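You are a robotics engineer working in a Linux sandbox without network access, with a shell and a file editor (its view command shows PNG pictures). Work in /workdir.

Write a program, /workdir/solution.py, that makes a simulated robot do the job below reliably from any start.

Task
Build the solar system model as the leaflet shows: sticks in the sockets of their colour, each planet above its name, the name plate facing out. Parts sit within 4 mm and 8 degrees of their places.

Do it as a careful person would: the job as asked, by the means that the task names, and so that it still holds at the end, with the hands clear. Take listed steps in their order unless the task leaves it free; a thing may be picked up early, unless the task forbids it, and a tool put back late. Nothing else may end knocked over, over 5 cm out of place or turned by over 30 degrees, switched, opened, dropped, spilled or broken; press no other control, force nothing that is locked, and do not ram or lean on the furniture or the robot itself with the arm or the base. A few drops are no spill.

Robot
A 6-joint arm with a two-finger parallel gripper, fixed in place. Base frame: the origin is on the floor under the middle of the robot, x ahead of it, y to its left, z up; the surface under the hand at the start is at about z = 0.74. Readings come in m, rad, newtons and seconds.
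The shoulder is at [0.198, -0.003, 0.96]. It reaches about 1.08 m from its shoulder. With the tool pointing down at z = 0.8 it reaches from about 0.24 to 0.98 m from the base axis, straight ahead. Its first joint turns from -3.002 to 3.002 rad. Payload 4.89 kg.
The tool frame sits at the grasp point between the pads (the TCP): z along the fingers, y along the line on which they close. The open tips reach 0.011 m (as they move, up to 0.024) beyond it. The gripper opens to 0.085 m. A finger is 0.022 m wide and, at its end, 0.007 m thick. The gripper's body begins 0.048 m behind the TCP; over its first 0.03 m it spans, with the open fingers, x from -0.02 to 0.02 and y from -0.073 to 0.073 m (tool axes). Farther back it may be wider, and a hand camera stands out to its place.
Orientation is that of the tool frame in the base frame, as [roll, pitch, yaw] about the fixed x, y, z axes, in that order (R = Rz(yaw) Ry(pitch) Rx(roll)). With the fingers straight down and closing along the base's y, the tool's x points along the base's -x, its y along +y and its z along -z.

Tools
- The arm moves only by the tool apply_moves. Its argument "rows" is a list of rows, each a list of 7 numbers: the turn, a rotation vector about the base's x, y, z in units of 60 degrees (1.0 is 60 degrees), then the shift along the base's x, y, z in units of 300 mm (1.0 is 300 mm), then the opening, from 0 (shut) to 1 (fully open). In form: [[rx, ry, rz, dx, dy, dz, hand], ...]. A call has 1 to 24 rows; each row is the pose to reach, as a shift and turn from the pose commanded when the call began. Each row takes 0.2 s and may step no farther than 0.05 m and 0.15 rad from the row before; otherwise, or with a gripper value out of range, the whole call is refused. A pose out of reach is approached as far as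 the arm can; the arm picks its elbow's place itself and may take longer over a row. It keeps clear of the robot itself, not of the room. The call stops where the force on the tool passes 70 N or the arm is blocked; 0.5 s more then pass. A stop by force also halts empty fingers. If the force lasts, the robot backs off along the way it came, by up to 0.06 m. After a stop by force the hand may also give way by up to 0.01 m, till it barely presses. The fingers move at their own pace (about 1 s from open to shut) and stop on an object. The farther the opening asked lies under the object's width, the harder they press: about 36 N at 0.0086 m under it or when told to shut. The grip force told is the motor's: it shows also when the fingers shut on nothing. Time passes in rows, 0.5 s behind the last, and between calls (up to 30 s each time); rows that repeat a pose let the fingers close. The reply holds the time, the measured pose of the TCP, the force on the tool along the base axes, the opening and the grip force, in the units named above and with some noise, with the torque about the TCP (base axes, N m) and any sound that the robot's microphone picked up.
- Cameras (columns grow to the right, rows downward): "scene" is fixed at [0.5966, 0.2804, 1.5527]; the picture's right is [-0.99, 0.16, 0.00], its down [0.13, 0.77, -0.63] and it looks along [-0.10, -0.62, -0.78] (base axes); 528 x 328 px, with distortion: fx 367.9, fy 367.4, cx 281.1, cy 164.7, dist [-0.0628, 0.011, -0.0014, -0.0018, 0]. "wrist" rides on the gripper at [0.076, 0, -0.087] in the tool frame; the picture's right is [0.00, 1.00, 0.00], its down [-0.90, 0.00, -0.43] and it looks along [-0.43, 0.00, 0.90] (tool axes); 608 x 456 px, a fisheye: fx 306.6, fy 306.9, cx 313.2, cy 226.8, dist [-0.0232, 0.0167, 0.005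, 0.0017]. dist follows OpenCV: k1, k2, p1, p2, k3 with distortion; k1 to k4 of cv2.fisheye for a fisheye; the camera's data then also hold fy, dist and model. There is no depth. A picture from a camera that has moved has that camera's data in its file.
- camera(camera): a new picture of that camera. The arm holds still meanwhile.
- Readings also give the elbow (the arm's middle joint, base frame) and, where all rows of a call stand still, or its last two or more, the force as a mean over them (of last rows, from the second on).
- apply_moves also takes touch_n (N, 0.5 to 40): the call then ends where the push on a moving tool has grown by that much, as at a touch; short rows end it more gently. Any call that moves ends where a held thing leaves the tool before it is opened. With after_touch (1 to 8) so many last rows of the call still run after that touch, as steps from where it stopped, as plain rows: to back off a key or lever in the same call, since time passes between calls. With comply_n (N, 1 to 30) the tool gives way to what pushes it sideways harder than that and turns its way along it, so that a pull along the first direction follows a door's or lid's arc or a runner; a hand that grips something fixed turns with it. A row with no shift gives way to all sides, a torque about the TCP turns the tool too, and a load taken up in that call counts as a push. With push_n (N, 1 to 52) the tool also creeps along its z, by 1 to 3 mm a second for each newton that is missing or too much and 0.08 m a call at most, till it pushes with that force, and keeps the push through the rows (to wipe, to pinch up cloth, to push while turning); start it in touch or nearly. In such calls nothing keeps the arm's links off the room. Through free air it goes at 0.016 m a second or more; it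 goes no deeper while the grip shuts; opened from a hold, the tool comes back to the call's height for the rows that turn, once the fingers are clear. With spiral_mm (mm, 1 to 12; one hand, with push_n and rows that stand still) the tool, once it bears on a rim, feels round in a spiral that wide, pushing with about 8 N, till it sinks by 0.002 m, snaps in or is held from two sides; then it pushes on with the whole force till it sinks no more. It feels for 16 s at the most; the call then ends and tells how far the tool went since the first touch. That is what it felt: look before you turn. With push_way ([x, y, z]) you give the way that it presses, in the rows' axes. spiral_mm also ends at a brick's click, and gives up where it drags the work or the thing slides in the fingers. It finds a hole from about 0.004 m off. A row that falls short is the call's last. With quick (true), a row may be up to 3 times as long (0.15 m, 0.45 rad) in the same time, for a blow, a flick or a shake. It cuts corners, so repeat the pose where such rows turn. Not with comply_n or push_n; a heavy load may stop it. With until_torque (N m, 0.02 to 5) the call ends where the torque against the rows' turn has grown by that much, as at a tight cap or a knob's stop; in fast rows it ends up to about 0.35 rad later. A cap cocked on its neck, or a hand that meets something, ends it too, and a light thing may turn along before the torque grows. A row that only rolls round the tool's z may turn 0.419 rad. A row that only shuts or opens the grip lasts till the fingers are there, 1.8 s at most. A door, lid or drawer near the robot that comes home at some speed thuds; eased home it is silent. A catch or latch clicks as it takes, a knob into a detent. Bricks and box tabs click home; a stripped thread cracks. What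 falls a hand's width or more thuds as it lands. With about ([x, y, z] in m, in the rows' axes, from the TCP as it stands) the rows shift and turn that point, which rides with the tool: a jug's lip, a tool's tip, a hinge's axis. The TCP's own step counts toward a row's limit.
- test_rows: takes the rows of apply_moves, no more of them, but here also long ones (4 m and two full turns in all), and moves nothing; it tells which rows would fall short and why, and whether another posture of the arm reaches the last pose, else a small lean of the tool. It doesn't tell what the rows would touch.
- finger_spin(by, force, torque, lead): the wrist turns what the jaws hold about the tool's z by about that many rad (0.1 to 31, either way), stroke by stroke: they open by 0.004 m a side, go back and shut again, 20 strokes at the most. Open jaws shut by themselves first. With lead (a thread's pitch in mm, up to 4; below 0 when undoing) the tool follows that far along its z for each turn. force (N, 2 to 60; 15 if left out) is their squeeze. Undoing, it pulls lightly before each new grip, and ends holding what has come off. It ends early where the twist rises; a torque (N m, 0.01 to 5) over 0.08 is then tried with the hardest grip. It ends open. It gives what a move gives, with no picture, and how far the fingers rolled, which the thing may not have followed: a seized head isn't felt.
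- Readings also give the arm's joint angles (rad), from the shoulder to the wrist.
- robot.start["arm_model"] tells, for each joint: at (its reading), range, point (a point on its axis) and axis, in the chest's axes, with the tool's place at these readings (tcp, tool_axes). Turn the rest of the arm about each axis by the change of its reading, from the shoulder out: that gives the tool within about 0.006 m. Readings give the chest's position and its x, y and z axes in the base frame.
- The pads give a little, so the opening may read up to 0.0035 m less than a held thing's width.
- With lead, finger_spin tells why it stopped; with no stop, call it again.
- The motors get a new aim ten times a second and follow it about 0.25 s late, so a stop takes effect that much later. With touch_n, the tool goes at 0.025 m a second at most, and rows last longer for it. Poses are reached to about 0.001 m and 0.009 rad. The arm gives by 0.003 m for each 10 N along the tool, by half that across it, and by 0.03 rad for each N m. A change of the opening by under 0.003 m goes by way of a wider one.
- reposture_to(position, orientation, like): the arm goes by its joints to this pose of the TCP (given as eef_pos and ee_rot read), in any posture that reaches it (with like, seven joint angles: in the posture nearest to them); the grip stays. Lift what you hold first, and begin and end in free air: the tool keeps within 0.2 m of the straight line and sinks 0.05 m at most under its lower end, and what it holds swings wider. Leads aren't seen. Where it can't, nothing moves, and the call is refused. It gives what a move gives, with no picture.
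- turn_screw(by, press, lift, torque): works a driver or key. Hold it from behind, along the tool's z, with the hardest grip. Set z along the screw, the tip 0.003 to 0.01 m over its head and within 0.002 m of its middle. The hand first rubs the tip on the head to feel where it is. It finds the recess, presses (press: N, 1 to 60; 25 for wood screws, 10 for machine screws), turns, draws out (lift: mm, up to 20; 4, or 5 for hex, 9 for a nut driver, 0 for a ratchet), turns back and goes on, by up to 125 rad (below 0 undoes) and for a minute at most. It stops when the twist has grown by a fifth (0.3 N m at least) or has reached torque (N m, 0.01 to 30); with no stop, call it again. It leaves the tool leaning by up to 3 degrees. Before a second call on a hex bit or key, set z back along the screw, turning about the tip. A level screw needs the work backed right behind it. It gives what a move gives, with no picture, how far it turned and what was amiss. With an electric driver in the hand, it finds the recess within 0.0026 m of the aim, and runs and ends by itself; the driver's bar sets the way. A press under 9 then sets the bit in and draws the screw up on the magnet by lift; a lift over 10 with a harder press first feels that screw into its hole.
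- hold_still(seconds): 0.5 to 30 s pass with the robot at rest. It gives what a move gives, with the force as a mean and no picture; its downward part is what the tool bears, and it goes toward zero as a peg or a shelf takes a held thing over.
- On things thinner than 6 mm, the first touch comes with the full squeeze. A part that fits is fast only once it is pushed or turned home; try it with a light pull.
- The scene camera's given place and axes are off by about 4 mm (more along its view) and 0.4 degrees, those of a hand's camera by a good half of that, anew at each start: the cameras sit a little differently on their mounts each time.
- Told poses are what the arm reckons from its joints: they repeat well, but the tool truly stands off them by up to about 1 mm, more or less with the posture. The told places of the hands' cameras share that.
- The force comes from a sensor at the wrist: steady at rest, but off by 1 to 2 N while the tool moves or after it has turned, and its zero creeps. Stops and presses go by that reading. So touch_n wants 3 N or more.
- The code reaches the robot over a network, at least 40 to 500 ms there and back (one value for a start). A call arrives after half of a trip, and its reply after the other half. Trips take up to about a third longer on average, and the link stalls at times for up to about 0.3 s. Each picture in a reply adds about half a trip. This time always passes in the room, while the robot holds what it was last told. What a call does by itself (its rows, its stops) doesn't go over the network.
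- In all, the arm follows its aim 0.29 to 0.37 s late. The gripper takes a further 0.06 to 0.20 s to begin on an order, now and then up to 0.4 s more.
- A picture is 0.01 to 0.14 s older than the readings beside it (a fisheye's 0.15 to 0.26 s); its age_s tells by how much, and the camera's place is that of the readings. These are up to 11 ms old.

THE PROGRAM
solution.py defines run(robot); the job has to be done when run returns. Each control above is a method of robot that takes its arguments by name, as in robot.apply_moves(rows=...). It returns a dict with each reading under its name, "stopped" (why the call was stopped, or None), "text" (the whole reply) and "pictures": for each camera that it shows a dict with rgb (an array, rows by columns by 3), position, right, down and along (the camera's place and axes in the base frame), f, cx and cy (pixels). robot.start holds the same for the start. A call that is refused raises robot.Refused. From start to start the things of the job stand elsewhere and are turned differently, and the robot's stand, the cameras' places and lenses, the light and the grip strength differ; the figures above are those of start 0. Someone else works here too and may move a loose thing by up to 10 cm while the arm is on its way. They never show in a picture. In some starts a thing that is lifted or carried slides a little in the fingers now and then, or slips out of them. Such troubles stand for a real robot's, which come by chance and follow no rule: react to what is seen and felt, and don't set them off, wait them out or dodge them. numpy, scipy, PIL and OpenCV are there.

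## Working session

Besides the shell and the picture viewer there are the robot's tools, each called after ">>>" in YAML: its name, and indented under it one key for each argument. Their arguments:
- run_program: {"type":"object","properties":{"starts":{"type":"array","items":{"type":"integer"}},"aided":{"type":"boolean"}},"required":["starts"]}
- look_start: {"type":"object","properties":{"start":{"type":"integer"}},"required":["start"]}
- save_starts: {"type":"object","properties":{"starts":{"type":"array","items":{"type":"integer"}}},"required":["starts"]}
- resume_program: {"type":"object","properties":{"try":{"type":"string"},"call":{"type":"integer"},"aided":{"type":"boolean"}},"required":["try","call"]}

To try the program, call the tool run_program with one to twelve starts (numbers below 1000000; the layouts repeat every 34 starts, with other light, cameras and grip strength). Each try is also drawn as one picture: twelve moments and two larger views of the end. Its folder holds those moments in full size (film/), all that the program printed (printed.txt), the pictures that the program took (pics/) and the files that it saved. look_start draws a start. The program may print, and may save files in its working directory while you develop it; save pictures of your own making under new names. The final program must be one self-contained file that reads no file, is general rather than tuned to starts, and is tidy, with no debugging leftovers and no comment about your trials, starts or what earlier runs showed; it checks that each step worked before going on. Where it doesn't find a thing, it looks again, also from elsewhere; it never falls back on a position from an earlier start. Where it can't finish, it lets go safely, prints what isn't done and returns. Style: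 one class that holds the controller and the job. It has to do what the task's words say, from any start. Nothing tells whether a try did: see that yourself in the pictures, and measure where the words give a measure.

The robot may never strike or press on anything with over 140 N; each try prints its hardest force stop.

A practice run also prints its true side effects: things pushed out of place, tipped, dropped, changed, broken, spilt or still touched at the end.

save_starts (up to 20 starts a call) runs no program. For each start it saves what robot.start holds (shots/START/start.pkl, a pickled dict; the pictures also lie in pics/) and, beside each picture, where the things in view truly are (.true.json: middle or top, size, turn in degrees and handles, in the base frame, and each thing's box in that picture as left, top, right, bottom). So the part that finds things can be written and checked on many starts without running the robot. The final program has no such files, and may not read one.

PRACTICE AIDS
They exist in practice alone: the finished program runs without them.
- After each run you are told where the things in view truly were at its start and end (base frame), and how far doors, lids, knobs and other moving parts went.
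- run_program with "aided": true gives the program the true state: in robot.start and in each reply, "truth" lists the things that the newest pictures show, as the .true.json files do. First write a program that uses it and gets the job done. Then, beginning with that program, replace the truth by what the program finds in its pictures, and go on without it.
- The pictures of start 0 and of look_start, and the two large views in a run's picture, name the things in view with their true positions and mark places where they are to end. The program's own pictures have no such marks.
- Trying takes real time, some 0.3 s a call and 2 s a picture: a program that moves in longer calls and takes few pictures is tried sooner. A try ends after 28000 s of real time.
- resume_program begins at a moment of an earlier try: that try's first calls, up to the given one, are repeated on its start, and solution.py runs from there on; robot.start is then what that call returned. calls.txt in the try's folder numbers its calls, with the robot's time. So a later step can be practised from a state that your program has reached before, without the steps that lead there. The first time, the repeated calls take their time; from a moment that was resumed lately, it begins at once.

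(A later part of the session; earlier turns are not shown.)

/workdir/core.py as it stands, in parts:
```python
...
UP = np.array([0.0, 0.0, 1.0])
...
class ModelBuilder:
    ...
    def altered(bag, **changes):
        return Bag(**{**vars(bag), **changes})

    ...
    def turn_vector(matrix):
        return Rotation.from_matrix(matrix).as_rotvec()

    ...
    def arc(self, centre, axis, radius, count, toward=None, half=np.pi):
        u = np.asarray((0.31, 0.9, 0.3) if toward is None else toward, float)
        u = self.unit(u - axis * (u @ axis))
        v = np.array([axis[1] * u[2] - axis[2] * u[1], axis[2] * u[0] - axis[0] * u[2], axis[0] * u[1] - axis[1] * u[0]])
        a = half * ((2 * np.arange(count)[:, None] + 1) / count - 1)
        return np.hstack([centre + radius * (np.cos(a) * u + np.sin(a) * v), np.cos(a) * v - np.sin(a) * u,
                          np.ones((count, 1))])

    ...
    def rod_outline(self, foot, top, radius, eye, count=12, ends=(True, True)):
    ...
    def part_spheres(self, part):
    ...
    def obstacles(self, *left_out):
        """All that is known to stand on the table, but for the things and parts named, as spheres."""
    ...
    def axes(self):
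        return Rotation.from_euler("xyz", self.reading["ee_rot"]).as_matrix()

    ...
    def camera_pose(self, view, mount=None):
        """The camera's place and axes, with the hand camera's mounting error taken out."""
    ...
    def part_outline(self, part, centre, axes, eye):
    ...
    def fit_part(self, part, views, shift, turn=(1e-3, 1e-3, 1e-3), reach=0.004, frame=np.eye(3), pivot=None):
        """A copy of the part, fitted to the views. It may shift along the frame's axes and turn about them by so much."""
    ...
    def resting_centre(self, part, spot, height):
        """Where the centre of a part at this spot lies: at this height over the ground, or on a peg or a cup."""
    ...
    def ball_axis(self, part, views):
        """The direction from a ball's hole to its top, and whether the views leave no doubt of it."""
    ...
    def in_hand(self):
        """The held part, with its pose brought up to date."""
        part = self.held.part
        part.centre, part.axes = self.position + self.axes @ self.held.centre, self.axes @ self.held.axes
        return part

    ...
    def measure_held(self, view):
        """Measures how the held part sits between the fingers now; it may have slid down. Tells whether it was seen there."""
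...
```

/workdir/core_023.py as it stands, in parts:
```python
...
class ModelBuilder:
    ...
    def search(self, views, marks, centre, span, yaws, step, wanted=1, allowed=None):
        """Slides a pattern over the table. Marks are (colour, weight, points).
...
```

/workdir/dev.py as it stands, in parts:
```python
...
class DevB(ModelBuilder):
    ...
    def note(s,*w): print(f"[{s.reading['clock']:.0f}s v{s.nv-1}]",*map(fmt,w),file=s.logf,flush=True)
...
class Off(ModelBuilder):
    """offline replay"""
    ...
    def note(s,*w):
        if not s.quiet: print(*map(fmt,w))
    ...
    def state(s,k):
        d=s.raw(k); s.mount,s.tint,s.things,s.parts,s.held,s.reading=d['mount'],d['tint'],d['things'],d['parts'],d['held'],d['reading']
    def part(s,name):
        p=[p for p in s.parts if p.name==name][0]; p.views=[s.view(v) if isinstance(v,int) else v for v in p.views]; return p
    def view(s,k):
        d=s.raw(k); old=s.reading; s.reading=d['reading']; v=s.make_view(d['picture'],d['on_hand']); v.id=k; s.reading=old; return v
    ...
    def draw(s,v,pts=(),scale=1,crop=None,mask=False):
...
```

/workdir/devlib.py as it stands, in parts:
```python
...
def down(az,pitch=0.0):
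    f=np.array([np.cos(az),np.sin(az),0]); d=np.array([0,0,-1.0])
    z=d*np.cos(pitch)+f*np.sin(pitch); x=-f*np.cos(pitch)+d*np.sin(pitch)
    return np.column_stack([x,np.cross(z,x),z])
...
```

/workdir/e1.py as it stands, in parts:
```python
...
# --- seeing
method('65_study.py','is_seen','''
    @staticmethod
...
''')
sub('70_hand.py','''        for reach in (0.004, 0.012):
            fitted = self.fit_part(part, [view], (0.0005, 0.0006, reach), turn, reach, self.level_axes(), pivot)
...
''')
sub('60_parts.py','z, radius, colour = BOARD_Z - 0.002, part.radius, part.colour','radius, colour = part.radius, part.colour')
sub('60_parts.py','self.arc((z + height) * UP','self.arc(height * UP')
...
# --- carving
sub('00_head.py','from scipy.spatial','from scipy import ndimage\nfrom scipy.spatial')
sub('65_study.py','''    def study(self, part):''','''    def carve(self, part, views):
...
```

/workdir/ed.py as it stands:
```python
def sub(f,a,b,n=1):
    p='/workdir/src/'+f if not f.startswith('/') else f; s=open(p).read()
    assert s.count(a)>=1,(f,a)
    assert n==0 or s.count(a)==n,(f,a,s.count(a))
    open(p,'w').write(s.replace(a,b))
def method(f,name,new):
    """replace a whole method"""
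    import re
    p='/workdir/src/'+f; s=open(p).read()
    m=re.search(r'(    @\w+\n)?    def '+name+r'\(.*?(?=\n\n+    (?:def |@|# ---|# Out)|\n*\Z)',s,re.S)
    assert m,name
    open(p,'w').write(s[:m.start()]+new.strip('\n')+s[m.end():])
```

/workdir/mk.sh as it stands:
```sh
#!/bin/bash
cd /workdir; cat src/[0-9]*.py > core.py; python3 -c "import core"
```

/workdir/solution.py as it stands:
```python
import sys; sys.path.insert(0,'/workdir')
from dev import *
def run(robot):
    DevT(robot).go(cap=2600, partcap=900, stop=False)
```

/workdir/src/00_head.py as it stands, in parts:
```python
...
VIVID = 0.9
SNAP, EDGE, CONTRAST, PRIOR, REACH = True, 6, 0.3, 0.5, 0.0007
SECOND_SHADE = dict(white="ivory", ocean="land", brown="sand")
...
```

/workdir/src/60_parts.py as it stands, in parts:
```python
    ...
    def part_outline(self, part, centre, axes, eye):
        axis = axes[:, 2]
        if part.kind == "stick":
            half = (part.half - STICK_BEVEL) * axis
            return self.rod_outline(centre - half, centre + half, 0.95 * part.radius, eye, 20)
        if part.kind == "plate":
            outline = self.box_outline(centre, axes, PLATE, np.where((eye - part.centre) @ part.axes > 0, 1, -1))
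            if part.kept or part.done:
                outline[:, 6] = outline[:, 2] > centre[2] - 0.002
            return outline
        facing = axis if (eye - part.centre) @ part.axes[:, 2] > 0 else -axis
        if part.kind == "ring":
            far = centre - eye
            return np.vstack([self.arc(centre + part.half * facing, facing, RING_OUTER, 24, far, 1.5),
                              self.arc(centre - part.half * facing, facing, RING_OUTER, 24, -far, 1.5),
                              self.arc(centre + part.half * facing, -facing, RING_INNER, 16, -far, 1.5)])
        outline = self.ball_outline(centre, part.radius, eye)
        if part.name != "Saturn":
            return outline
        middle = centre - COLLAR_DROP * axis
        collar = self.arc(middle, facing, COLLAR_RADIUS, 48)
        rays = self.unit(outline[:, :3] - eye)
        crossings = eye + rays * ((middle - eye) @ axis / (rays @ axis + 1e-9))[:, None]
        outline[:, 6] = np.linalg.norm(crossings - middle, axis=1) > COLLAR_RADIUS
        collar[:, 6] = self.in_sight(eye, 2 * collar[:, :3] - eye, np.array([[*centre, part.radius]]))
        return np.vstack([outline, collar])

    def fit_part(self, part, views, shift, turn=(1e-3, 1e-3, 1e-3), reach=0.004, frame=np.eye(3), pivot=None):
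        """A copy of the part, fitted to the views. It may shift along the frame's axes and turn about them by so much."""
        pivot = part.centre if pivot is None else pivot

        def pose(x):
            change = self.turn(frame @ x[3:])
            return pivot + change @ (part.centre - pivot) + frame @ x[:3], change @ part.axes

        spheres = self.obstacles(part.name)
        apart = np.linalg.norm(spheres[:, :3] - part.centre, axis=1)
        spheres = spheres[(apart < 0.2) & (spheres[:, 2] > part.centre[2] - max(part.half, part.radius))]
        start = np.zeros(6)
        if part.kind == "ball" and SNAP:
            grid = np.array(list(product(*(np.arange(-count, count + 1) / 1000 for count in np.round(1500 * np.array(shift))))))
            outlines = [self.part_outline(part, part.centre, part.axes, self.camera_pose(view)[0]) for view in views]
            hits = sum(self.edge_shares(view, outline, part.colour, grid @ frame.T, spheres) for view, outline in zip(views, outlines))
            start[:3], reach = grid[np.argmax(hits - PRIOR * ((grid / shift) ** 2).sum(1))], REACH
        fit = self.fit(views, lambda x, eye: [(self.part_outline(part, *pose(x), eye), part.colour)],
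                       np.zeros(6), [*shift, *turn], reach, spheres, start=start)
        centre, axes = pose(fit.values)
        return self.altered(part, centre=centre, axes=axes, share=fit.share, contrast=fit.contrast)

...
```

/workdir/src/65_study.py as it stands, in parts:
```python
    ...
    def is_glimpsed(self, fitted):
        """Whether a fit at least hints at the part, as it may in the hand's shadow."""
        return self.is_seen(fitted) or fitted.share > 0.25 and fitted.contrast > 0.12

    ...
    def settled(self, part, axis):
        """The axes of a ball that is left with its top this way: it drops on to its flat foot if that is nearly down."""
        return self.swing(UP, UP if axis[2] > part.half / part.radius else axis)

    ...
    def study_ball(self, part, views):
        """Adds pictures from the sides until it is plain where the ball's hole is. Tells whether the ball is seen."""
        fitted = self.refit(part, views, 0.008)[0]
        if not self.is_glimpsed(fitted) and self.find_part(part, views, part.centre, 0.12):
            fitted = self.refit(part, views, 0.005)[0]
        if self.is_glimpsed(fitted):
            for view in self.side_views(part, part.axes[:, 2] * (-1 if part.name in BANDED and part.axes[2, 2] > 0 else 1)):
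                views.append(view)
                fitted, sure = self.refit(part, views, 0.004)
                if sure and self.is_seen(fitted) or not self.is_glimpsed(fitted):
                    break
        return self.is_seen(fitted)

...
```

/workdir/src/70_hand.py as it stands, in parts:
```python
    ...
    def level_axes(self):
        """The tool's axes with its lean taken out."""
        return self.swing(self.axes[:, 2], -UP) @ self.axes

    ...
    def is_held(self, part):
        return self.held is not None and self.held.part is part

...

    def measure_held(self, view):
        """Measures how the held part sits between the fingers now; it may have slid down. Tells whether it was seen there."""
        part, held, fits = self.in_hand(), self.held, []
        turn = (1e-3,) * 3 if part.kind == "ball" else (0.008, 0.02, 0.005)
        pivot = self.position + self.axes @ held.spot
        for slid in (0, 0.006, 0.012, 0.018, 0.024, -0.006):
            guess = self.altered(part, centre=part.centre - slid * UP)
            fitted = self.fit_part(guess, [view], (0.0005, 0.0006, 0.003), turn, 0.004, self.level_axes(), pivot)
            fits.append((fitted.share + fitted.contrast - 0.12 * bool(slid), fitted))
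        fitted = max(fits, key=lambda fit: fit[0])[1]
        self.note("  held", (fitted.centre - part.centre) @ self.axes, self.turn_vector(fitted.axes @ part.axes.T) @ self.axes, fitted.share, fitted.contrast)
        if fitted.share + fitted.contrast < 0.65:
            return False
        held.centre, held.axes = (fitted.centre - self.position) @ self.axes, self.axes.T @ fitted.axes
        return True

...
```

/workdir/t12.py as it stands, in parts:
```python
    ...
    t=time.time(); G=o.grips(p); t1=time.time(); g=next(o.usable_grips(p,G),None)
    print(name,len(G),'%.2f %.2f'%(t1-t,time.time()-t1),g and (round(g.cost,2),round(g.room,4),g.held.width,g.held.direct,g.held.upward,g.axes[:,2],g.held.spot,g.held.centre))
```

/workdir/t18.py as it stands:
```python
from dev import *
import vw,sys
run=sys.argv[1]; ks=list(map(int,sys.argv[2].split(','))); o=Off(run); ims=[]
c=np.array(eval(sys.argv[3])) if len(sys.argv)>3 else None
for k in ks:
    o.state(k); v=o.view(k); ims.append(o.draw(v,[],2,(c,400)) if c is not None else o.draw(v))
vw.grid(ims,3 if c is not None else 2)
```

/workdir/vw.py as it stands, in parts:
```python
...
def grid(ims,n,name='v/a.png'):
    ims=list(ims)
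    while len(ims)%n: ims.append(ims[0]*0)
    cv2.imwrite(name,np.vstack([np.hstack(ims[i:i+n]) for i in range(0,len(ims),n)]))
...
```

```bash
cd /workdir && cat > t25.py <<'E'
from dev import *
import core,vw
ims=[]
for run,k in (('018_start3',83),('020_start47',164),('023_start110',97),('023_start117',122)):
    o=Off(run); o.state(k); o.quiet=True; v=o.view(k); p=o.part('Jupiter'); vs=p.views[:2]+[v]
    f=o.fit_part(p,vs,(0.004,0.004,0.004)); print(run,k,p.centre,len(p.views),'joint',f.centre-p.centre,f.share,f.contrast)
    f2=o.fit_part(p,p.views,(0.004,0.004,0.004)); print('   study',f2.centre-p.centre,f2.share,f2.contrast)
    for w in vs:
        g=o.fit_part(f,[w],(0.003,0.003,0.0002)); print('     one',g.centre-f.centre,g.share,g.contrast)
        ims.append(o.draw(w,[o.part_outline(p,f.centre,f.axes,o.camera_pose(w)[0])],2.5,(f.centre,300),mask=True))
vw.grid(ims,3)
E
python3 t25.py
```

```text
018_start3 83 [ 0.3677 -0.3444  0.7691] 2 joint [-0.0019 -0.0031  0.0016] 0.7083333333333334 0.43619833881449366
   study [-0.0017 -0.0029  0.0015] 0.6979166666666666 0.4193731436195473
     one [ 0.0004  0.0002 -0.    ] 0.5833333333333334 0.3207672967885931
     one [ 0.0001  0.     -0.    ] 0.8541666666666666 0.540150481586655
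     one [-0.0001 -0.     -0.    ] 0.6666666666666666 0.49127284064888954
020_start47 164 [ 0.2729 -0.6839  0.7611] 2 joint [-0.0028 -0.0002  0.0012] 0.7916666666666666 0.5926854414865375
   study [-0.0029 -0.0002  0.0013] 0.7604166666666666 0.5998280951753259
     one [-0.      0.0001 -0.    ] 0.6041666666666666 0.6207297723740339
     one [ 0.0001 -0.     -0.    ] 0.8541666666666666 0.5768699025114378
     one [-0.  0. -0.] 0.875 0.5785588634510835
023_start110 97 [ 0.3089 -0.5751  0.7693] 2 joint [-0.0027 -0.0003  0.0021] 0.5454545454545454 0.37314198327648057
   study [-0.0026 -0.0004  0.0021] 0.5684210526315789 0.4113058526264994
     one [ 0.0005 -0.0005 -0.    ] 0.7083333333333334 0.39381335272143286
     one [0.0001 0.0001 0.    ] 0.6170212765957447 0.45902929248962
     one [-0.0008  0.0001 -0.    ] 0.4791666666666667 0.3292938855787118
023_start117 122 [ 0.3913 -0.4322  0.7685] 2 joint [-0.      0.0002 -0.0021] 0.5471050395092494 0.2330923933588283
   study [ 0.0001  0.0002 -0.0021] 0.5275440786747222 0.2783129779582328
     one [ 0.      0.0001 -0.    ] 0.5774563004573187 0.5408723391592503
     one [ 0.0008 -0.0009  0.    ] 0.4166666666666667 0.04867651127278805
     one [-0.0006  0.0015 -0.    ] 0.4791666666666667 0.2760638228307168
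```

View /workdir/v/a.png

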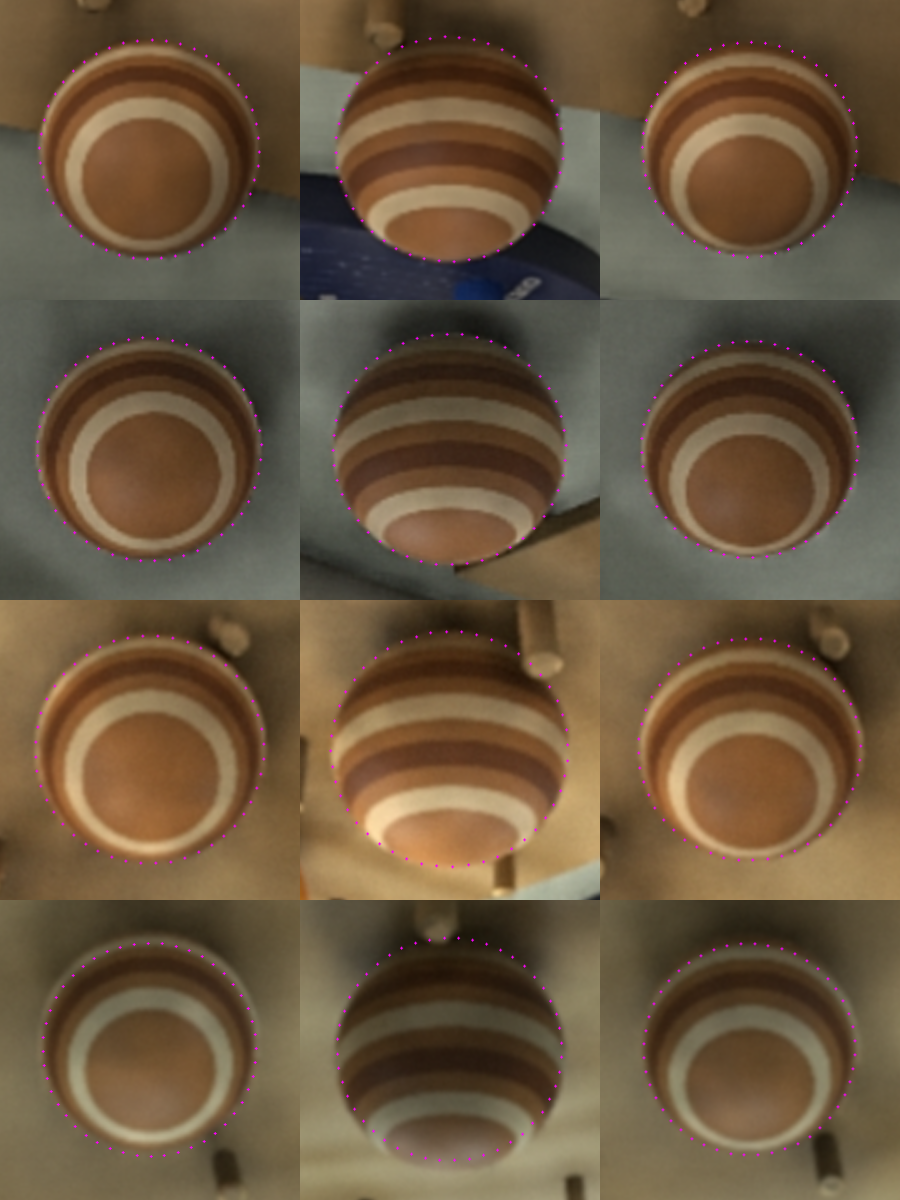

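```bash
cd /workdir && cat > e2.py <<'E'
from ed import *
method('65_study.py','refit','''
    def fit_resting(self, part, views):
        """Fits a ball at the height where it would rest, unless the views clearly show it at another."""
        resting = self.altered(part, centre=self.resting_centre(part, part.centre, (part.radius + part.half) / 2))
        fitted = self.fit_part(resting, views, (0.005, 0.005, 0.001))
        if fitted.share > 0.75 or len(views) == 1:
            return fitted
        free = self.fit_part(part, views, (0.005, 0.005, 0.005))
        return free if free.share > fitted.share + 0.15 else fitted

    def refit(self, part, views):
        """Brings a ball's pose up to date from the views. Gives the fit, and whether the ball's top is known."""
        fitted = self.fit_resting(part, views)
        for _ in range(3 if part.name == "Saturn" else 1):
            axis, sure = self.ball_axis(fitted, views)
            fitted.axes = self.settled(part, axis)
            fitted = self.fit_resting(fitted, views)
        self.note("  refit", part.name, len(views), fitted.centre, fitted.axes[:, 2], sure, fitted.share, fitted.contrast)
        if self.is_glimpsed(fitted):
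            part.centre, part.axes = fitted.centre, fitted.axes
        return fitted, sure
''')
sub('65_study.py','self.refit(part, views, 0.008)','self.refit(part, views)')
sub('65_study.py','self.refit(part, views, 0.005)','self.refit(part, views)')
sub('65_study.py','self.refit(part, views, 0.004)','self.refit(part, views)')
E
python3 e2.py && ./mk.sh && cat > t26.py <<'E'
# replays ball studies
from dev import *
import re,sys
rows=[]
for run in sorted(os.listdir('runs')):
    if run[:3]<'018' or not os.path.exists(f'runs/{run}/log.txt'): continue
    seqs=[]
    for l in open(f'runs/{run}/log.txt'):
        m=re.match(r'\[\d+s v(\d+)\]   refit (\w+) (\d) \[(.*?)\] \[(.*?)\] (\w+) (\S+)',l)
        if m:
            k,name,n=int(m.group(1)),m.group(2),int(m.group(3))
            if n==1: seqs.append(dict(name=name,ks=[],hover=None))
            seqs[-1]['ks'].append(k); seqs[-1].update(c=np.array(m.group(4).split(),float),a=np.array(m.group(5).split(),float),sure=m.group(6),share=float(m.group(7)))
        m=re.match(r'\[\d+s v(\d+)\]   hover',l)
        if m and seqs and int(m.group(1))==seqs[-1]['ks'][-1]+1: seqs[-1]['hover']=int(m.group(1))
    for s in seqs:
        if s['hover'] is None or (len(sys.argv)>1 and s['name'] not in sys.argv[1:]): continue
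        o=Off(run); o.state(s['ks'][0]); o.quiet=True; p=[p for p in o.parts if p.name==s['name']][0]; vs=[]; t=time.time()
        for k in s['ks']:
            vs.append(o.view(k)); f,sure=o.refit(p,vs)
        t=time.time()-t
        h=o.fit_part(p,[o.view(s['hover'])],(0.003,0.003,0.0002))
        rest=o.resting_centre(p,p.centre,p.half if p.axes[2,2]>0.999 else p.radius)[2]
        ang=np.degrees(np.arccos(np.clip(p.axes[:,2]@s['a']/np.linalg.norm(s['a']),-1,1)))
        d=np.linalg.norm(p.centre-s['c'])*1000; hs=np.linalg.norm(h.centre-p.centre)*1000
        rows.append((f.share,hs,(p.centre[2]-rest)*1000,t))
        if d>1 or hs>1.2 or ang>5 or f.share<0.5 or str(sure)!=s['sure']: print(run,s['ks'][0],len(vs),s['name'],'moved %.1f ang %.0f share %.2f->%.2f dz %.1f hover %.1f %.2f'%(d,ang,s['share'],f.share,rows[-1][2],hs,h.share),s['sure'],sure,flush=True)
print(len(rows)); print(np.percentile(np.array(rows),[2,10,50,90,98],axis=0))
E
time python3 t26.py
```

```text
018_start1 101 5 Mercury moved 0.1 ang 0 share 0.72->0.72 dz -0.5 hover 4.1 0.29 False False
018_start3 81 2 Jupiter moved 4.0 ang 10 share 0.61->0.74 dz -0.4 hover 0.1 0.65 True True
018_start3 84 2 Jupiter moved 4.2 ang 0 share 0.60->0.72 dz -0.2 hover 0.1 0.73 True True
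018_start3 88 2 Jupiter moved 79.4 ang 109 share 0.79->0.33 dz 0.8 hover 3.2 0.11 True False
018_start3 94 2 Jupiter moved 3.8 ang 0 share 0.55->0.74 dz -0.7 hover 0.6 0.69 True True
018_start3 102 2 Jupiter moved 3.5 ang 0 share 0.59->0.78 dz -0.8 hover 0.4 0.75 True True
020_start47 66 2 Mercury moved 0.0 ang 17 share 0.86->0.86 dz -1.0 hover 0.3 0.98 True True
020_start47 99 2 Venus moved 41.1 ang 172 share 0.91->0.38 dz -0.4 hover 5.1 0.25 True False
020_start47 115 2 Jupiter moved 1.6 ang 0 share 0.67->0.80 dz -0.8 hover 0.2 0.73 True True
020_start47 151 2 Jupiter moved 1.1 ang 0 share 0.75->0.76 dz -0.8 hover 0.4 0.81 True True
020_start47 162 2 Jupiter moved 3.3 ang 0 share 0.57->0.75 dz -0.7 hover 0.1 0.85 True True
021_start12 81 3 Mercury moved 32.4 ang 158 share 0.80->0.38 dz 0.1 hover 5.4 0.19 True False
021_start12 85 2 Mercury moved 0.4 ang 126 share 0.71->0.68 dz -0.9 hover 0.4 0.74 True False
021_start50 99 3 Saturn moved 75.3 ang 0 share 0.46->0.37 dz -1.1 hover 1.0 0.30 True False
021_start50 116 2 Jupiter moved 0.1 ang 0 share 0.70->0.69 dz -0.9 hover 1.3 0.56 True True
021_start50 206 2 Sun moved 0.4 ang 0 share 0.92->0.91 dz -2.2 hover 1.4 0.79 True True
022_start58 143 2 Earth moved 0.0 ang 5 share 0.89->0.90 dz -0.6 hover 0.2 0.88 True True
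023_start110 46 2 Mercury moved 1.0 ang 0 share 0.74->0.78 dz 0.1 hover 0.4 0.81 True True
023_start110 52 2 Mercury moved 1.8 ang 5 share 0.72->0.80 dz -0.6 hover 0.6 0.96 True True
023_start110 84 2 Jupiter moved 3.1 ang 0 share 0.63->0.66 dz -0.2 hover 0.2 0.54 True True
023_start110 95 2 Jupiter moved 1.1 ang 0 share 0.52->0.51 dz -0.8 hover 2.8 0.55 True True
023_start110 106 2 Jupiter moved 3.6 ang 0 share 0.58->0.64 dz -0.0 hover 1.1 0.50 True True
023_start110 122 2 Jupiter moved 0.1 ang 0 share 0.75->0.76 dz -0.3 hover 1.8 0.54 True True
023_start117 120 2 Jupiter moved 3.2 ang 0 share 0.53->0.69 dz -1.2 hover 1.1 0.45 True True
023_start58 90 2 Saturn moved 0.3 ang 7 share 0.76->0.70 dz -1.0 hover 1.2 0.90 True True
194
[[ 0.4886  0.0596 -2.2394  0.1321]
 [ 0.7028  0.1278 -1.5639  0.137 ]
 [ 0.8438  0.3048 -0.7183  0.2347]
 [ 0.9479  0.7585 -0.0382  0.6708]
 [ 0.9896  2.8311  0.5905  1.1409]]
real	1m18.352s
user	1m59.438s
sys	0m1.526s
```

```bash
cd /workdir && cat > t27.py <<'E'
import re,os,numpy as np,collections,sys
fin=collections.defaultdict(list)
for run in sorted(os.listdir('runs')):
    if run[:3]<(sys.argv[1] if len(sys.argv)>1 else '017') or not os.path.exists(f'runs/{run}/log.txt'): continue
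    cur=None
    for l in open(f'runs/{run}/log.txt'):
        m=re.match(r'\[\d+s v(-?\d+)\] (.*)',l)
        if not m: continue
        k,w=m.groups(); nums=lambda s:[np.array(x.replace(',',' ').split(),float) for x in re.findall(r'\[([-\d\s.,e]+)\]',s)]
        if w.startswith('seat'): cur=dict(n=w[5:w.index('[')],z=[],k=k,held=None,pitch=np.linalg.norm(nums(w)[1]))
        elif cur and w.startswith('  held'): cur['held']=(nums(w)[0]*1000).round(1),nums(w)[1][1].round(3)
        elif cur and w.startswith(('  touch','  push')): cur['z'].append(('t' if 'touch' in w else 'p')+'%.0f'%(nums(w)[0][2]*1000))
        elif cur and w.startswith('check'):
            fin[cur['n'].split()[1] if 'stick' in cur['n'] else 'ball' if cur['n'].strip() not in('ring','name plate') else cur['n']].append(int(cur['z'][-1][1:]) if cur['z'] else 99)
            if len(cur['z'])!=1 or abs(int(cur['z'][0][1:]))>2 or abs(cur['held'][0][2])>2.5: print(run[:3],run[9:],cur['k'],cur['n'],'p%.1f'%cur['pitch'],cur['held'],' '.join(cur['z']),w.split()[-2][:4])
            cur=None
for n,v in fin.items(): print(n,sorted(collections.Counter(v).items()))
E
python3 t27.py; cat > t22.py <<'E'
from dev import *
import vw
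ims=[]
for run,k in (('023_start117',33),('023_start58',21),('023_start117',78)):
    o=Off(run); o.state(k); v=o.view(k); p=o.in_hand(); eye=o.camera_pose(v)[0]; a=o.part_outline(p,p.centre,p.axes,eye); c=p.centre
    ims.append(o.draw(v,[a],2,(c+0.02*UP,450)))
    o.measure_held(v); p=o.in_hand()
    ims.append(o.draw(v,[o.part_outline(p,p.centre,p.axes,eye)],2,(c+0.02*UP,450)))
vw.grid([i[:,125:325] for i in ims],6)
E
python3 t22.py
```

```text
018 1 33 yellow stick of Earth  p0.0 (array([ 0.2,  0. , -1.9]), np.float64(0.009)) t19 p6 p1 0.85
018 1 191 Sun  p0.0 (array([ 0.2, -0.2,  0. ]), np.float64(0.0)) t16 p16 t16 p16 t3 p-0 0.91
018 1 289 Saturn  p0.0 (array([-0.2, -1.2, -1.6]), np.float64(0.0)) t12 p8 p3 p2 0.72
018 3 25 yellow stick of Earth  p0.0 (array([-0.7,  0.1,  3.8]), np.float64(-0.032)) t-1 0.85
018 3 78 Saturn  p0.1 (array([0.3, 0.6, 3.2]), np.float64(-0.0)) t0 0.86
018 3 140 Sun  p0.0 (array([-0. , -0.1,  0.1]), np.float64(-0.0)) t16 p16 t-0 0.93
019 41 142 blue stick of Neptune  p1.0 (array([-1.2,  0.2, -0.3]), np.float64(-0.019)) t19 p19 t20 p20 t-1 0.75
019 46 31 red stick of Mars  p0.0 (array([ 0. ,  0.4, -0. ]), np.float64(0.001)) t17 p-0 0.83
019 46 80 green stick of Saturn  p0.0 (array([1.3, 0.5, 9. ]), np.float64(0.036)) t30 p30 t10 p10 0.80
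020 47 17 red stick of Mercury  p0.0 (array([-0.1,  0.3, -0.6]), np.float64(-0.005)) t18 p1 0.82
020 47 20 yellow stick of Earth  p0.0 (array([-1.6,  0.1,  5.7]), np.float64(-0.041)) t14 p14 0.82
021 12 14 red stick of Mars  p0.0 (array([-0.1, -0.1,  0. ]), np.float64(-0.006)) t3 p0 0.82
021 12 17 red stick of Mercury  p0.0 (array([ 0.1,  0.2, -1.1]), np.float64(0.008)) t20 p14 p6 p2 p2 0.82
021 12 49 Mars  p0.2 (array([ 0.1, -0.2, -2.9]), np.float64(-0.0)) t1 0.87
021 12 200 ring  p0.1 (array([-0.1,  0.7,  1.2]), np.float64(-0.002)) t-4 0.95
021 12 223 white stick of Sun  p1.0 (array([-0.7,  0.4, -0.5]), np.float64(-0.015)) t18 p3 p0 0.75
021 50 17 red stick of Mercury  p0.0 (array([-0.1,  0.5,  0.2]), np.float64(-0.004)) t18 p0 0.91
021 50 32 blue stick of Neptune  p0.0 (array([-0.1, -0.1,  0. ]), np.float64(-0.002)) t8 p8 0.88
021 50 113 Saturn  p0.0 (array([0.2, 0.1, 3.6]), np.float64(-0.0)) t-1 0.86
021 50 239 name plate  p1.0 (array([-0.5, -0.4, -0.1]), np.float64(-0.002)) t8 p-0 0.90
022 44 17 red stick of Mercury  p0.0 (array([ 0.2,  0.3, -1.1]), np.float64(0.013)) t18 p1 0.86
023 107 17 red stick of Mercury  p0.0 (array([-0. , -0.3, -0.2]), np.float64(-0.003)) t17 p0 0.88
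023 107 20 yellow stick of Earth  p0.0 (array([ 0.1, -0.2, -0.4]), np.float64(0.005)) t3 p0 0.85
023 107 216 name plate  p0.0 (array([-0.6, -0.1,  0.9]), np.float64(-0.01)) t6 p0 0.93
023 110 17 red stick of Mercury  p0.0 (array([ 0.2,  0.2, -1.5]), np.float64(0.0)) t18 p0 0.88
023 110 108 Jupiter  p0.0 (array([ 0.4, -0.3,  1.1]), np.float64(-0.0)) t7 p7 0.28
023 117 20 yellow stick of Earth  p0.0 (array([-0.1,  0.7, -0.4]), np.float64(-0.004)) t18 p1 0.67
023 117 32 blue stick of Neptune  p0.0 (array([-2.5,  0.5,  6.5]), np.float64(-0.04)) t13 p13 0.30
023 117 77 blue stick of Uranus  p0.5 (array([-0.1,  0.7,  1.6]), np.float64(-0.019)) t17 p17 t18 p18 t-2 0.88
023 117 174 Sun  p0.0 (array([-0.3,  0.3, 11.1]), np.float64(-0.0)) t15 p15 t15 p15 t15 p15 t15 p15 t15 p15 t15 p15 t-1 0.89
023 117 257 name plate  p0.0 (array([-0.9,  0.4,  5.7]), np.float64(-0.024)) t5 p-2 1.00
023 58 14 red stick of Mars  p0.0 (array([-0. , -0. ,  0.4]), np.float64(-0.002)) t17 p1 0.85
023 58 20 yellow stick of Earth  p0.0 (array([-1.2,  0.2,  5. ]), np.float64(-0.036)) t14 p2 p-5 0.90
023 58 23 yellow stick of Venus  p0.0 (array([ 0.1, -0.5,  0.1]), np.float64(0.004)) t5 p-0 0.82
023 58 26 green stick of Saturn  p0.0 (array([-0.1, -0.4, -0.5]), np.float64(-0.004)) t18 p7 p0 0.90
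023 58 136 Sun  p0.0 (array([ 0.2, -0.4,  0.5]), np.float64(0.0)) t16 p16 t2 p-0 0.97
stick [(-5, 1), (-2, 5), (-1, 10), (0, 74), (1, 21), (2, 1), (8, 1), (10, 1), (13, 1), (14, 1)]
ball [(-2, 8), (-1, 55), (0, 23), (1, 1), (2, 1), (7, 1)]
name plate  [(-2, 1), (-1, 4), (0, 4)]
ring  [(-4, 1), (-2, 1), (-1, 8)]
  held [-0.0025  0.0005  0.0065] [-0.0045 -0.0403  0.0001] 0.7654 0.4213
  held [-0.0012  0.0002  0.005 ] [-0.0004 -0.0365 -0.    ] 0.6511 0.3356
  held [-0.0001  0.0007  0.0016] [-0.005  -0.0193  0.0027] 0.9318 0.4839
```

View /workdir/v/a.png

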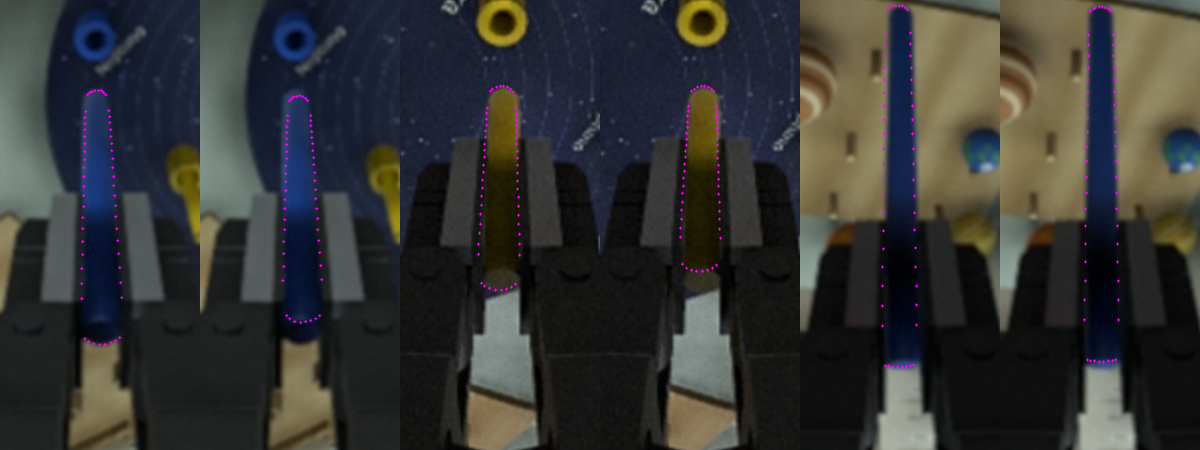

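```bash
cd /workdir && cat > e2.py <<'E'
from ed import *
sub('70_hand.py','return self.held is not None and self.held.part is part','return self.held is not None and self.held.part.name == part.name')
method('70_hand.py','measure_held','''
    def measure_held(self, view):
        """Measures how the held part sits between the fingers now; it may have slid down. Tells whether it was seen there."""
        part, held = self.in_hand(), self.held
        turn = (1e-3,) * 3 if part.kind == "ball" else (0.008, 0.015, 0.005)
        pivot = self.position + self.axes @ held.spot
        firm, slid = (self.fit_part(self.altered(part, centre=part.centre - down * UP), [view], (0.0006, 0.0006, spread), turn,
                                    frame=self.level_axes(), pivot=pivot) for down, spread in ((0, 0.0015), (0.014, 0.008)))
        fitted = slid if slid.share + slid.contrast > firm.share + firm.contrast + 0.12 else firm
        self.note("  held", (fitted.centre - part.centre) @ self.axes, self.turn_vector(fitted.axes @ part.axes.T) @ self.axes, fitted.share, fitted.contrast, "|", firm.share + firm.contrast, slid.share + slid.contrast)
        if fitted.share + fitted.contrast < 0.65:
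            return False
        held.centre, held.axes = (fitted.centre - self.position) @ self.axes, self.axes.T @ fitted.axes
        return True
''')
sub('60_parts.py','''            return self.rod_outline(centre - half, centre + half, 0.95 * part.radius, eye, 20)
''','''            outline = self.rod_outline(centre - half, centre + half, 0.95 * part.radius, eye, 20)
            if self.is_held(part) and (eye - part.centre) @ part.axes[:, 2] > part.half + 0.01:
                outline = np.vstack([outline, self.arc(centre + half, -axis, 0.95 * part.radius, 8, eye - centre, 1.1)])
            return outline
''')
sub('60_parts.py','if part.kind == "ball" and SNAP:','if part.kind == "ball" or self.is_held(part):')
sub('60_parts.py','''        spheres = self.obstacles(part.name)
        apart =''','''        spheres = self.obstacles(part.name)
        if self.held is not None and not self.is_held(part):
            spheres = np.vstack([spheres, self.part_spheres(self.in_hand())])
        apart =''')
sub('00_head.py','True, 6, 0.3, 0.5, 0.0007','True, 6, 0.3, 0.5, 0.0015')
E
python3 e2.py && ./mk.sh && cat > t28.py <<'E'
from dev import *
import re,sys
rows=[]
nums=lambda s:[np.array(x.replace(',',' ').split(),float) for x in re.findall(r'\[([-\d\s.,e]+)\]',s)]
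for run in sorted(os.listdir('runs')):
    if run[:3]<'017' or not os.path.exists(f'runs/{run}/log.txt'): continue
    L=open(f'runs/{run}/log.txt').read().split('\n')
    for i,l in enumerate(L):
        m=re.match(r'\[\d+s v(\d+)\]   held(.*)',l)
        if not m: continue
        k=int(m.group(1)); old=nums(m.group(2)); sh=sum(map(float,m.group(2).split('|')[0].split()[-2:]))
        z=[('t' if 'touch' in x else 'p')+'%.0f'%(nums(x[x.index(']')+1:])[0][2]*1000) for x in L[i:i+40] if re.match(r'\[\d+s v%d\]   (touch|push)'%k,x)]
        o=Off(run); o.state(k); v=o.view(k); got=[]; o.note=lambda *w:got.append(w); o.measure_held(v); w=got[0]; p=o.held.part
        tip=lambda d,r: d+np.cross(r,-p.half*o.held.axes[:,2])
        dd=(tip(w[1],w[2])-tip(*old))*1000; rows.append((p.kind,w[3]+w[4]-sh,*dd,w[3]+w[4]))
        if np.abs(dd).max()>1.3 or abs(w[1][2])>0.003 or w[3]+w[4]<0.85: print(run[:3],run[9:],k,p.name[:12],'old',(old[0]*1000).round(1),old[1][1],'%.2f'%sh,'new',(w[1]*1000).round(1),w[2][1].round(3),'%.2f %.2f'%w[6:8],' '.join(z[:5]),flush=True)
for kind in ('stick','ball','ring','plate'):
    a=np.array([r[1:] for r in rows if r[0]==kind]); print(kind,len(a),a.mean(0),a.std(0))
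E
time python3 t28.py
```

```text
017 4 15 red stick of old [ 0.1  0.3 -0.2] 0.0047 0.96 new [ 0.1  0.3 -0.1] 0.003 0.79 0.79 t-1
018 1 31 red stick of old [-0.2 -0.  -0.2] -0.0102 0.97 new [-0.2 -0.  -0.2] -0.008 0.83 0.88 t0
018 3 15 red stick of old [-0.1  0.1  0. ] -0.0061 0.98 new [-0.1  0.   0.1] -0.005 0.81 0.82 t1
018 3 21 yellow stick old [-0.8 -0.2  5. ] -0.0343 0.78 new [-0.2 -0.4 -0.5] -0.003 1.06 1.06 
018 3 26 yellow stick old [-0.7  0.1  3.8] -0.0317 0.74 new [-0.1 -0.1 -1.3] 0.005 0.81 0.85 t-1
018 3 62 Earth old [-0.1 -0.2 -9.1] 0.0 0.16 new [0.3 0.2 1. ] -0.0 0.28 0.31 
019 41 29 red stick of old [0.  0.  0.1] 0.0005 0.91 new [-0.1  0.1 -0.9] 0.008 0.67 0.71 t-0
019 41 32 red stick of old [-0.1 -0.2 -0.5] -0.0074 0.96 new [-0.2 -0.2 -0.4] -0.004 0.81 0.81 t0
019 41 58 yellow stick old [-1.2 -0.   0.1] -0.022 1.17 new [-0.3 -0.1 -0.1] -0.007 0.43 0.50 t-1
019 41 143 blue stick o old [-1.2  0.2 -0.3] -0.0187 1.26 new [-0.5  0.1 -0. ] -0.003 0.82 0.89 t19 p19 t20 p20 t-1
019 46 32 red stick of old [ 0.   0.4 -0. ] 0.0011 0.81 new [ 0.   0.4 -0. ] 0.002 0.78 0.76 t17 p-0
019 46 61 yellow stick old [-1.3 -0.1  0.7] 0.0011 0.93 new [ 0.1 -0.   0. ] 0.0 0.63 0.60 t-2
019 46 81 green stick  old [1.3 0.5 9. ] 0.0356 0.99 new [ 0.5  0.5 18.5] 0.008 0.83 0.99 t30 p30 t10 p10
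019 46 202 blue stick o old [-1.3  0.1  0.1] -0.011 0.95 new [-1.   0.1 -0.2] -0.009 0.70 0.71 t-2
020 47 21 yellow stick old [-1.6  0.1  5.7] -0.0413 1.13 new [-0.2  0.2 -0.7] -0.003 0.97 0.97 t14 p14
021 12 33 blue stick o old [-1.1  0.5  1.3] -0.0259 1.11 new [-0.2  0.3  1.4] -0.009 0.78 0.81 t1
021 50 15 red stick of old [-0.1  0.1  0.5] -0.0096 1.06 new [-0.1  0.1  0.4] -0.007 0.83 0.89 t0
021 50 114 Saturn old [0.2 0.1 3.6] -0.0 1.43 new [0.5 0.1 3.2] -0.0 1.38 1.44 t-1
022 58 15 red stick of old [-0.1  0.   0. ] -0.0043 1.00 new [-0.1  0.   0. ] -0.004 0.80 0.80 t-0
022 58 18 red stick of old [-0.2  0.4 -0.7] -0.0074 1.06 new [-0.3  0.4 -0.6] -0.006 0.84 0.84 t1
023 107 15 red stick of old [-0.1  0.3 -0.4] -0.0089 1.06 new [-0.2  0.2 -0.3] -0.007 0.76 0.80 t0
023 110 15 red stick of old [-0.1  0.  -0.6] -0.0041 0.91 new [-0.2  0.1 -0.5] -0.003 0.67 0.75 t0
023 117 15 red stick of old [-0.3  0.  -0.8] -0.0145 0.87 new [-0.4  0.  -0.6] -0.011 0.69 0.69 t0
023 117 18 red stick of old [-0.1  0.1 -0.1] -0.0069 1.10 new [-0.2  0.1 -0. ] -0.007 0.81 0.77 t-0
023 117 33 blue stick o old [-2.5  0.5  6.5] -0.0403 1.19 new [ 0.  -0.   0.1] 0.002 0.97 1.00 t13 p13
023 117 78 blue stick o old [-0.1  0.7  1.6] -0.0193 1.42 new [-0.4  0.7 -0.3] -0.002 1.32 1.25 t17 p17 t18 p18 t-2
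023 117 86 Mars old [0.  0.4 0.1] -0.0 0.91 new [0.1 0.3 0.1] -0.0 0.84 0.91 t-1
023 117 175 Sun old [-0.3  0.3 11.1] -0.0 1.15 new [-0.1  0.3 10.8] -0.0 0.43 1.16 t15 p15 t15 p15 t15
023 117 258 name plate old [-0.9  0.4  5.7] -0.0243 1.47 new [-0.8  0.4  5.2] -0.01 1.25 1.48 t5 p-2
023 58 15 red stick of old [-0.  -0.   0.4] -0.0025 1.05 new [ 0.  -0.   0.3] -0.002 0.81 0.85 t17 p1
023 58 21 yellow stick old [-1.2  0.2  5. ] -0.0365 0.99 new [-0.1  0.3 -1.7] 0.009 0.94 0.94 t14 p2 p-5
stick 118 [-0.1583  0.1963 -0.0165 -0.2483  1.1192] [0.1245 0.6968 0.1106 1.5524 0.236 ]
ball 94 [ 0.0097 -0.0035  0.0058  0.0834  1.3063] [0.0583 0.1179 0.0807 1.0488 0.2169]
ring 10 [-0.0198  0.0864 -0.0022 -0.1045  1.4525] [0.0338 0.2036 0.0416 0.2535 0.0729]
plate 9 [-0.0026  0.0859  0.0002 -0.1357  1.4215] [0.0076 0.1138 0.0146 0.1547 0.0724]
real	0m11.429s
user	0m10.602s
sys	0m0.637s
```

```bash
cd /workdir && cat > t22.py <<'E'
from dev import *
import vw
ims=[]
for run,k in (('019_start41',58),('019_start46',61),('021_start12',33),('019_start46',202),('023_start110',15),('018_start3',62)):
    o=Off(run); o.state(k); v=o.view(k); p=o.in_hand(); eye=o.camera_pose(v)[0]; c=p.centre
    o.measure_held(v); p=o.in_hand(); v.lens['rgb']=(255*(v.lens['rgb']/255)**0.7).astype('uint8')
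    ims.append(o.draw(v,[o.part_outline(p,p.centre,p.axes,eye)],2,(c+0.01*UP,500)))
vw.grid([i[:,150:350] for i in ims],6)
E
python3 t22.py
```

```text
  held [-0.0003 -0.0001 -0.0001] [ 0.0007 -0.0065  0.001 ] 0.6667 -0.2344 | 0.4323 0.5008
  held [ 0.0001 -0.      0.    ] [-0.0011  0.0003 -0.0018] 0.6522 -0.0191 | 0.6330 0.6042
  held [-0.0002  0.0003  0.0014] [-0.0033 -0.0092  0.    ] 0.4887 0.2952 | 0.7839 0.8083
  held [-0.001   0.0001 -0.0002] [-0.0024 -0.0089 -0.0042] 0.6667 0.0369 | 0.7036 0.7138
  held [-0.0002  0.0001 -0.0005] [ 0.0005 -0.0025 -0.    ] 0.6087 0.0598 | 0.6685 0.7537
  held [0.0003 0.0002 0.001 ] [ 0. -0. -0.] 0.2853 -0.0079 | 0.2774 0.3108
```

View /workdir/v/a.png

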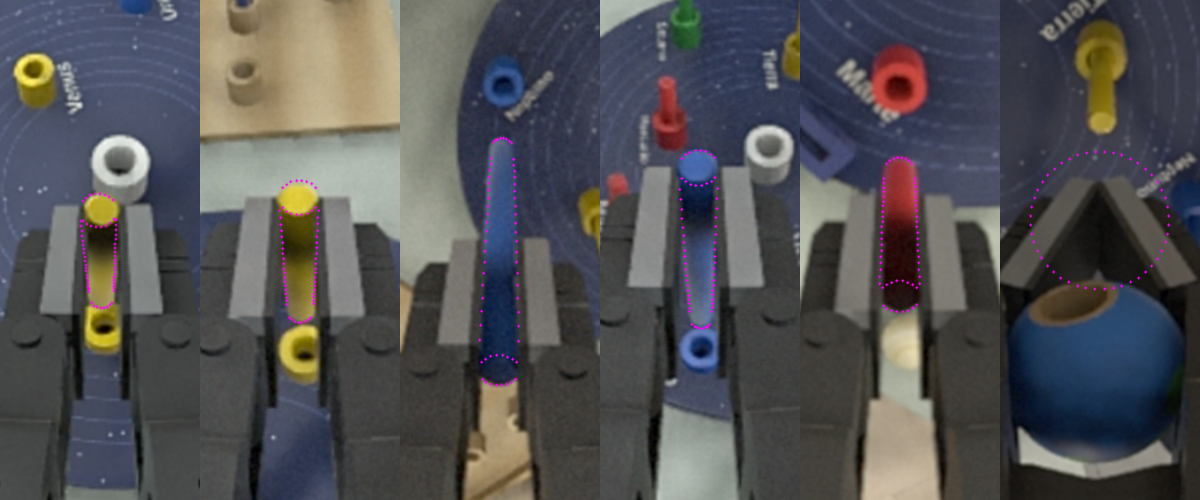

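```bash
cd /workdir && grep -n "v6[0-3]\]" runs/018_start3/log.txt | grep -v "marks\|find\|candidate" | sed 's/  */ /g' | cut -c1-190 | head -14; grep -n "deepest\|0.012 if part.kind" runs/018_start3/solution.py core_023.py | cut -c1-200 | head; python3 - <<'E'
import re,os,numpy as np,collections
d=collections.defaultdict(list)
for run in sorted(os.listdir('runs')):
    if run[:3]<'017' or not os.path.exists(f'runs/{run}/log.txt'): continue
    for l in open(f'runs/{run}/log.txt'):
        m=re.search(r'\] grip (.*?) \[',l)
        if m: n=m.group(1).split(' of')[0]
        m=re.search(r'shut (\S+)',l)
        if m: d[n].append(float(m.group(1))*1000)
for n,v in d.items(): print(n,len(v),np.percentile(v,[0,10,50,90,100]).round(1))
E
```

```text
233:[483s v60] refit Earth 2 [ 0.2939 -0.3033 0.7608] [0. 0. 1.] True 0.8125 0.2179
234:[488s v60] grip Earth [ 0.2939 -0.3033 0.7806] (array([0., 0., 0.]), np.float64(-1.5707963267948968)) room 0.0094 gap 0.0420 direct True [ 0. 0. -1.]
235:[488s v61] hover [ 0.2937 -0.3028 0.7608] [-0.0003 0.0005 -0. ] [0. 0. 1.] 0.8333 0.3205
236:[492s v61] at grip [-0.0002 0.0002 -0.0009] [-0.5, -0.3, 0.8]
237:[494s v61] shut 0.0296 [-0.1, -0.4, 0.4]
238:[501s v61] seat Earth [ 0.5837 -0.1772 0.8481] (array([0., 0., 0.]), np.float64(-1.5707963267948968)) room 0.0107
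239:[501s v62] held [-0.0001 -0.0002 -0.0091] [-0. 0. 0.] 0.2400 -0.0752
240:[508s v62] set down Earth [0.797 0.1217 0.774 ] (array([0., 0., 0.]), np.float64(-1.396263401595464)) 0.0381
241:[512s v62] down [ 0.0003 0.0002 -0.0056] [-0.2, -0.2, 0.0]
242:[519s v63] truth blue planet [0.799 0.126 0.755] tilt 57 yaw 6.0 z [0.73, 0.78]
244:[519s v63] refit Earth 1 [0.7981 0.1247 0.75 ] [0. 0. 1.] False 0.8750 0.5680
core_023.py:1273:        return [(part.centre - COLLAR_DROP * axis * (part.name == "Saturn"), 0.012 if part.kind == "ball" else 0.006, True)]
core_023.py:1332:                for number, (spot, deepest, near_top) in enumerate(self.grip_spots(part, axes)):
core_023.py:1337:                        for aside, depth, penalty in self.pad_spots(part, spot - sag * UP, deepest, pitch):
core_023.py:1348:    def pad_spots(self, part, spot, deepest, pitch):
core_023.py:1352:        aside, most = np.sign(pitch) * (PAD_HALF - from_edge), min(deepest, (height - from_edge * slope) / np.cos(pitch))
red stick 30 [7.9 8.  8.  8.1 8.2]
green stick 30 [7.9 8.  8.  8.1 8.2]
Mercury 40 [20.7 20.8 21.4 21.6 22. ]
Saturn 25 [36.1 36.5 44.4 44.9 44.9]
Mars 16 [24.  24.2 24.4 24.8 25. ]
yellow stick 34 [ 7.5  8.   8.   8.1 70.1]
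blue stick 37 [0.  7.9 8.  8.1 8.2]
Earth 18 [28.4 28.8 29.6 29.6 29.7]
Venus 25 [ 0.  27.2 27.6 27.7 27.7]
Neptune 17 [32.4 32.7 32.8 33.2 33.6]
Uranus 15 [32.8 33.  33.5 34.  34. ]
white stick 14 [11.6 11.8 12.  12.1 12.2]
Sun 17 [52.8 53.  54.1 54.8 55.2]
name plate 30 [ 0.   0.   4.8 70.  70. ]
ring 15 [58.  58.1 58.5 58.8 58.9]
Jupiter 28 [45.6 45.6 46.8 47.1 47.3]
```

```bash
cd /workdir && grep -n "v12[45]\]" runs/023_start110/log.txt | grep -v "marks\|find\|candidate" | sed 's/  */ /g' | cut -c1-250 | head -14; grep -h "  down" runs/02[0-3]*/log.txt | sed 's/  */ /g' | awk '{z=$0; sub(/^[^d]*down \[ ?/,"",z); split(z,a,/[] ]/); if (a[3]>0.002) print}' | cut -c1-100;  grep -m3 "find table\|find tray\|find leaflet" runs/023_start110/log.txt; grep -m1 "find leaflet" runs/023_start110/log.txt; grep -m1 "find bin" runs/023_start110/log.txt; python3 t18.py 023_start110 124,125,126 "(0.13,-0.665,0.765)"
```

```text
362:[1064s v124] hover [ 0.4406 -0.5195 0.7636] [-0.0014 -0.0011 0. ] [-0.5638 -0.5113 0.6487] 0.5208 0.4824
363:[1069s v124] at grip [-0.0002 0. -0.0002] [-0.3, 0.1, 0.0]
364:[1072s v124] shut 0.0460 [-0.1, 0.0, -0.1]
365:[1083s v124] set down Jupiter False [ 0.1316 -0.6754 0.7703] (array([0.8594, 0.1515, 0. ]), np.float64(-1.396263401595464)) 0.0344 [ 0.0077 -0. 1. ]
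366:[1084s v124] down [ 0.0005 -0.0003 0.0128] [0.2, -0.6, 0.8] False
368:[1092s v125] refit Jupiter 1 [ 0.1271 -0.6731 0.775 ] [ 0.146 -0.5854 0.7975] False 0.3071 0.0367
374:[1092s v125] refit Jupiter 1 [ 0.1273 -0.6571 0.7627] [ 0.1127 -0.7403 0.6627] False 0.7708 0.3969
[1563s v217] down [-0.0003 0.0001 0.0043] [-0.4, -0.3, -0.3]
[1498s v194] down [ 0.0001 -0.0002 0.0108] [0.4, -0.1, 0.5] True
[267s v34] down [-0.0007 0.0004 0.0026] [0.5, 0.0, -0.4] True
[1084s v124] down [ 0.0005 -0.0003 0.0128] [0.2, -0.6, 0.8] False
[376s v51] down [ 0.0001 -0.0004 0.0142] [-0.2, 0.0, 0.1] True
[1144s v152] down [0. 0.0001 0.0042] [0.3, 0.2, -0.3] True
[6s v2] find table [ 0.6682 -0.5303  0.7848  0.    ] 0.9485 0.4297
[25s v7] find table [ 0.6704 -0.5283  3.9267 -0.    ] 1.0311 0.6615
[25s v7] find tray [ 0.3211 -0.5942  3.9264  0.0002] 1.0550 0.7323
[25s v7] find leaflet [ 0.7138 -0.5194  3.8749  0.0003] 0.9571 0.7121
[25s v7] find bin [ 0.4355 -0.9307  3.9288  0.0001] 0.7153 0.7042
```

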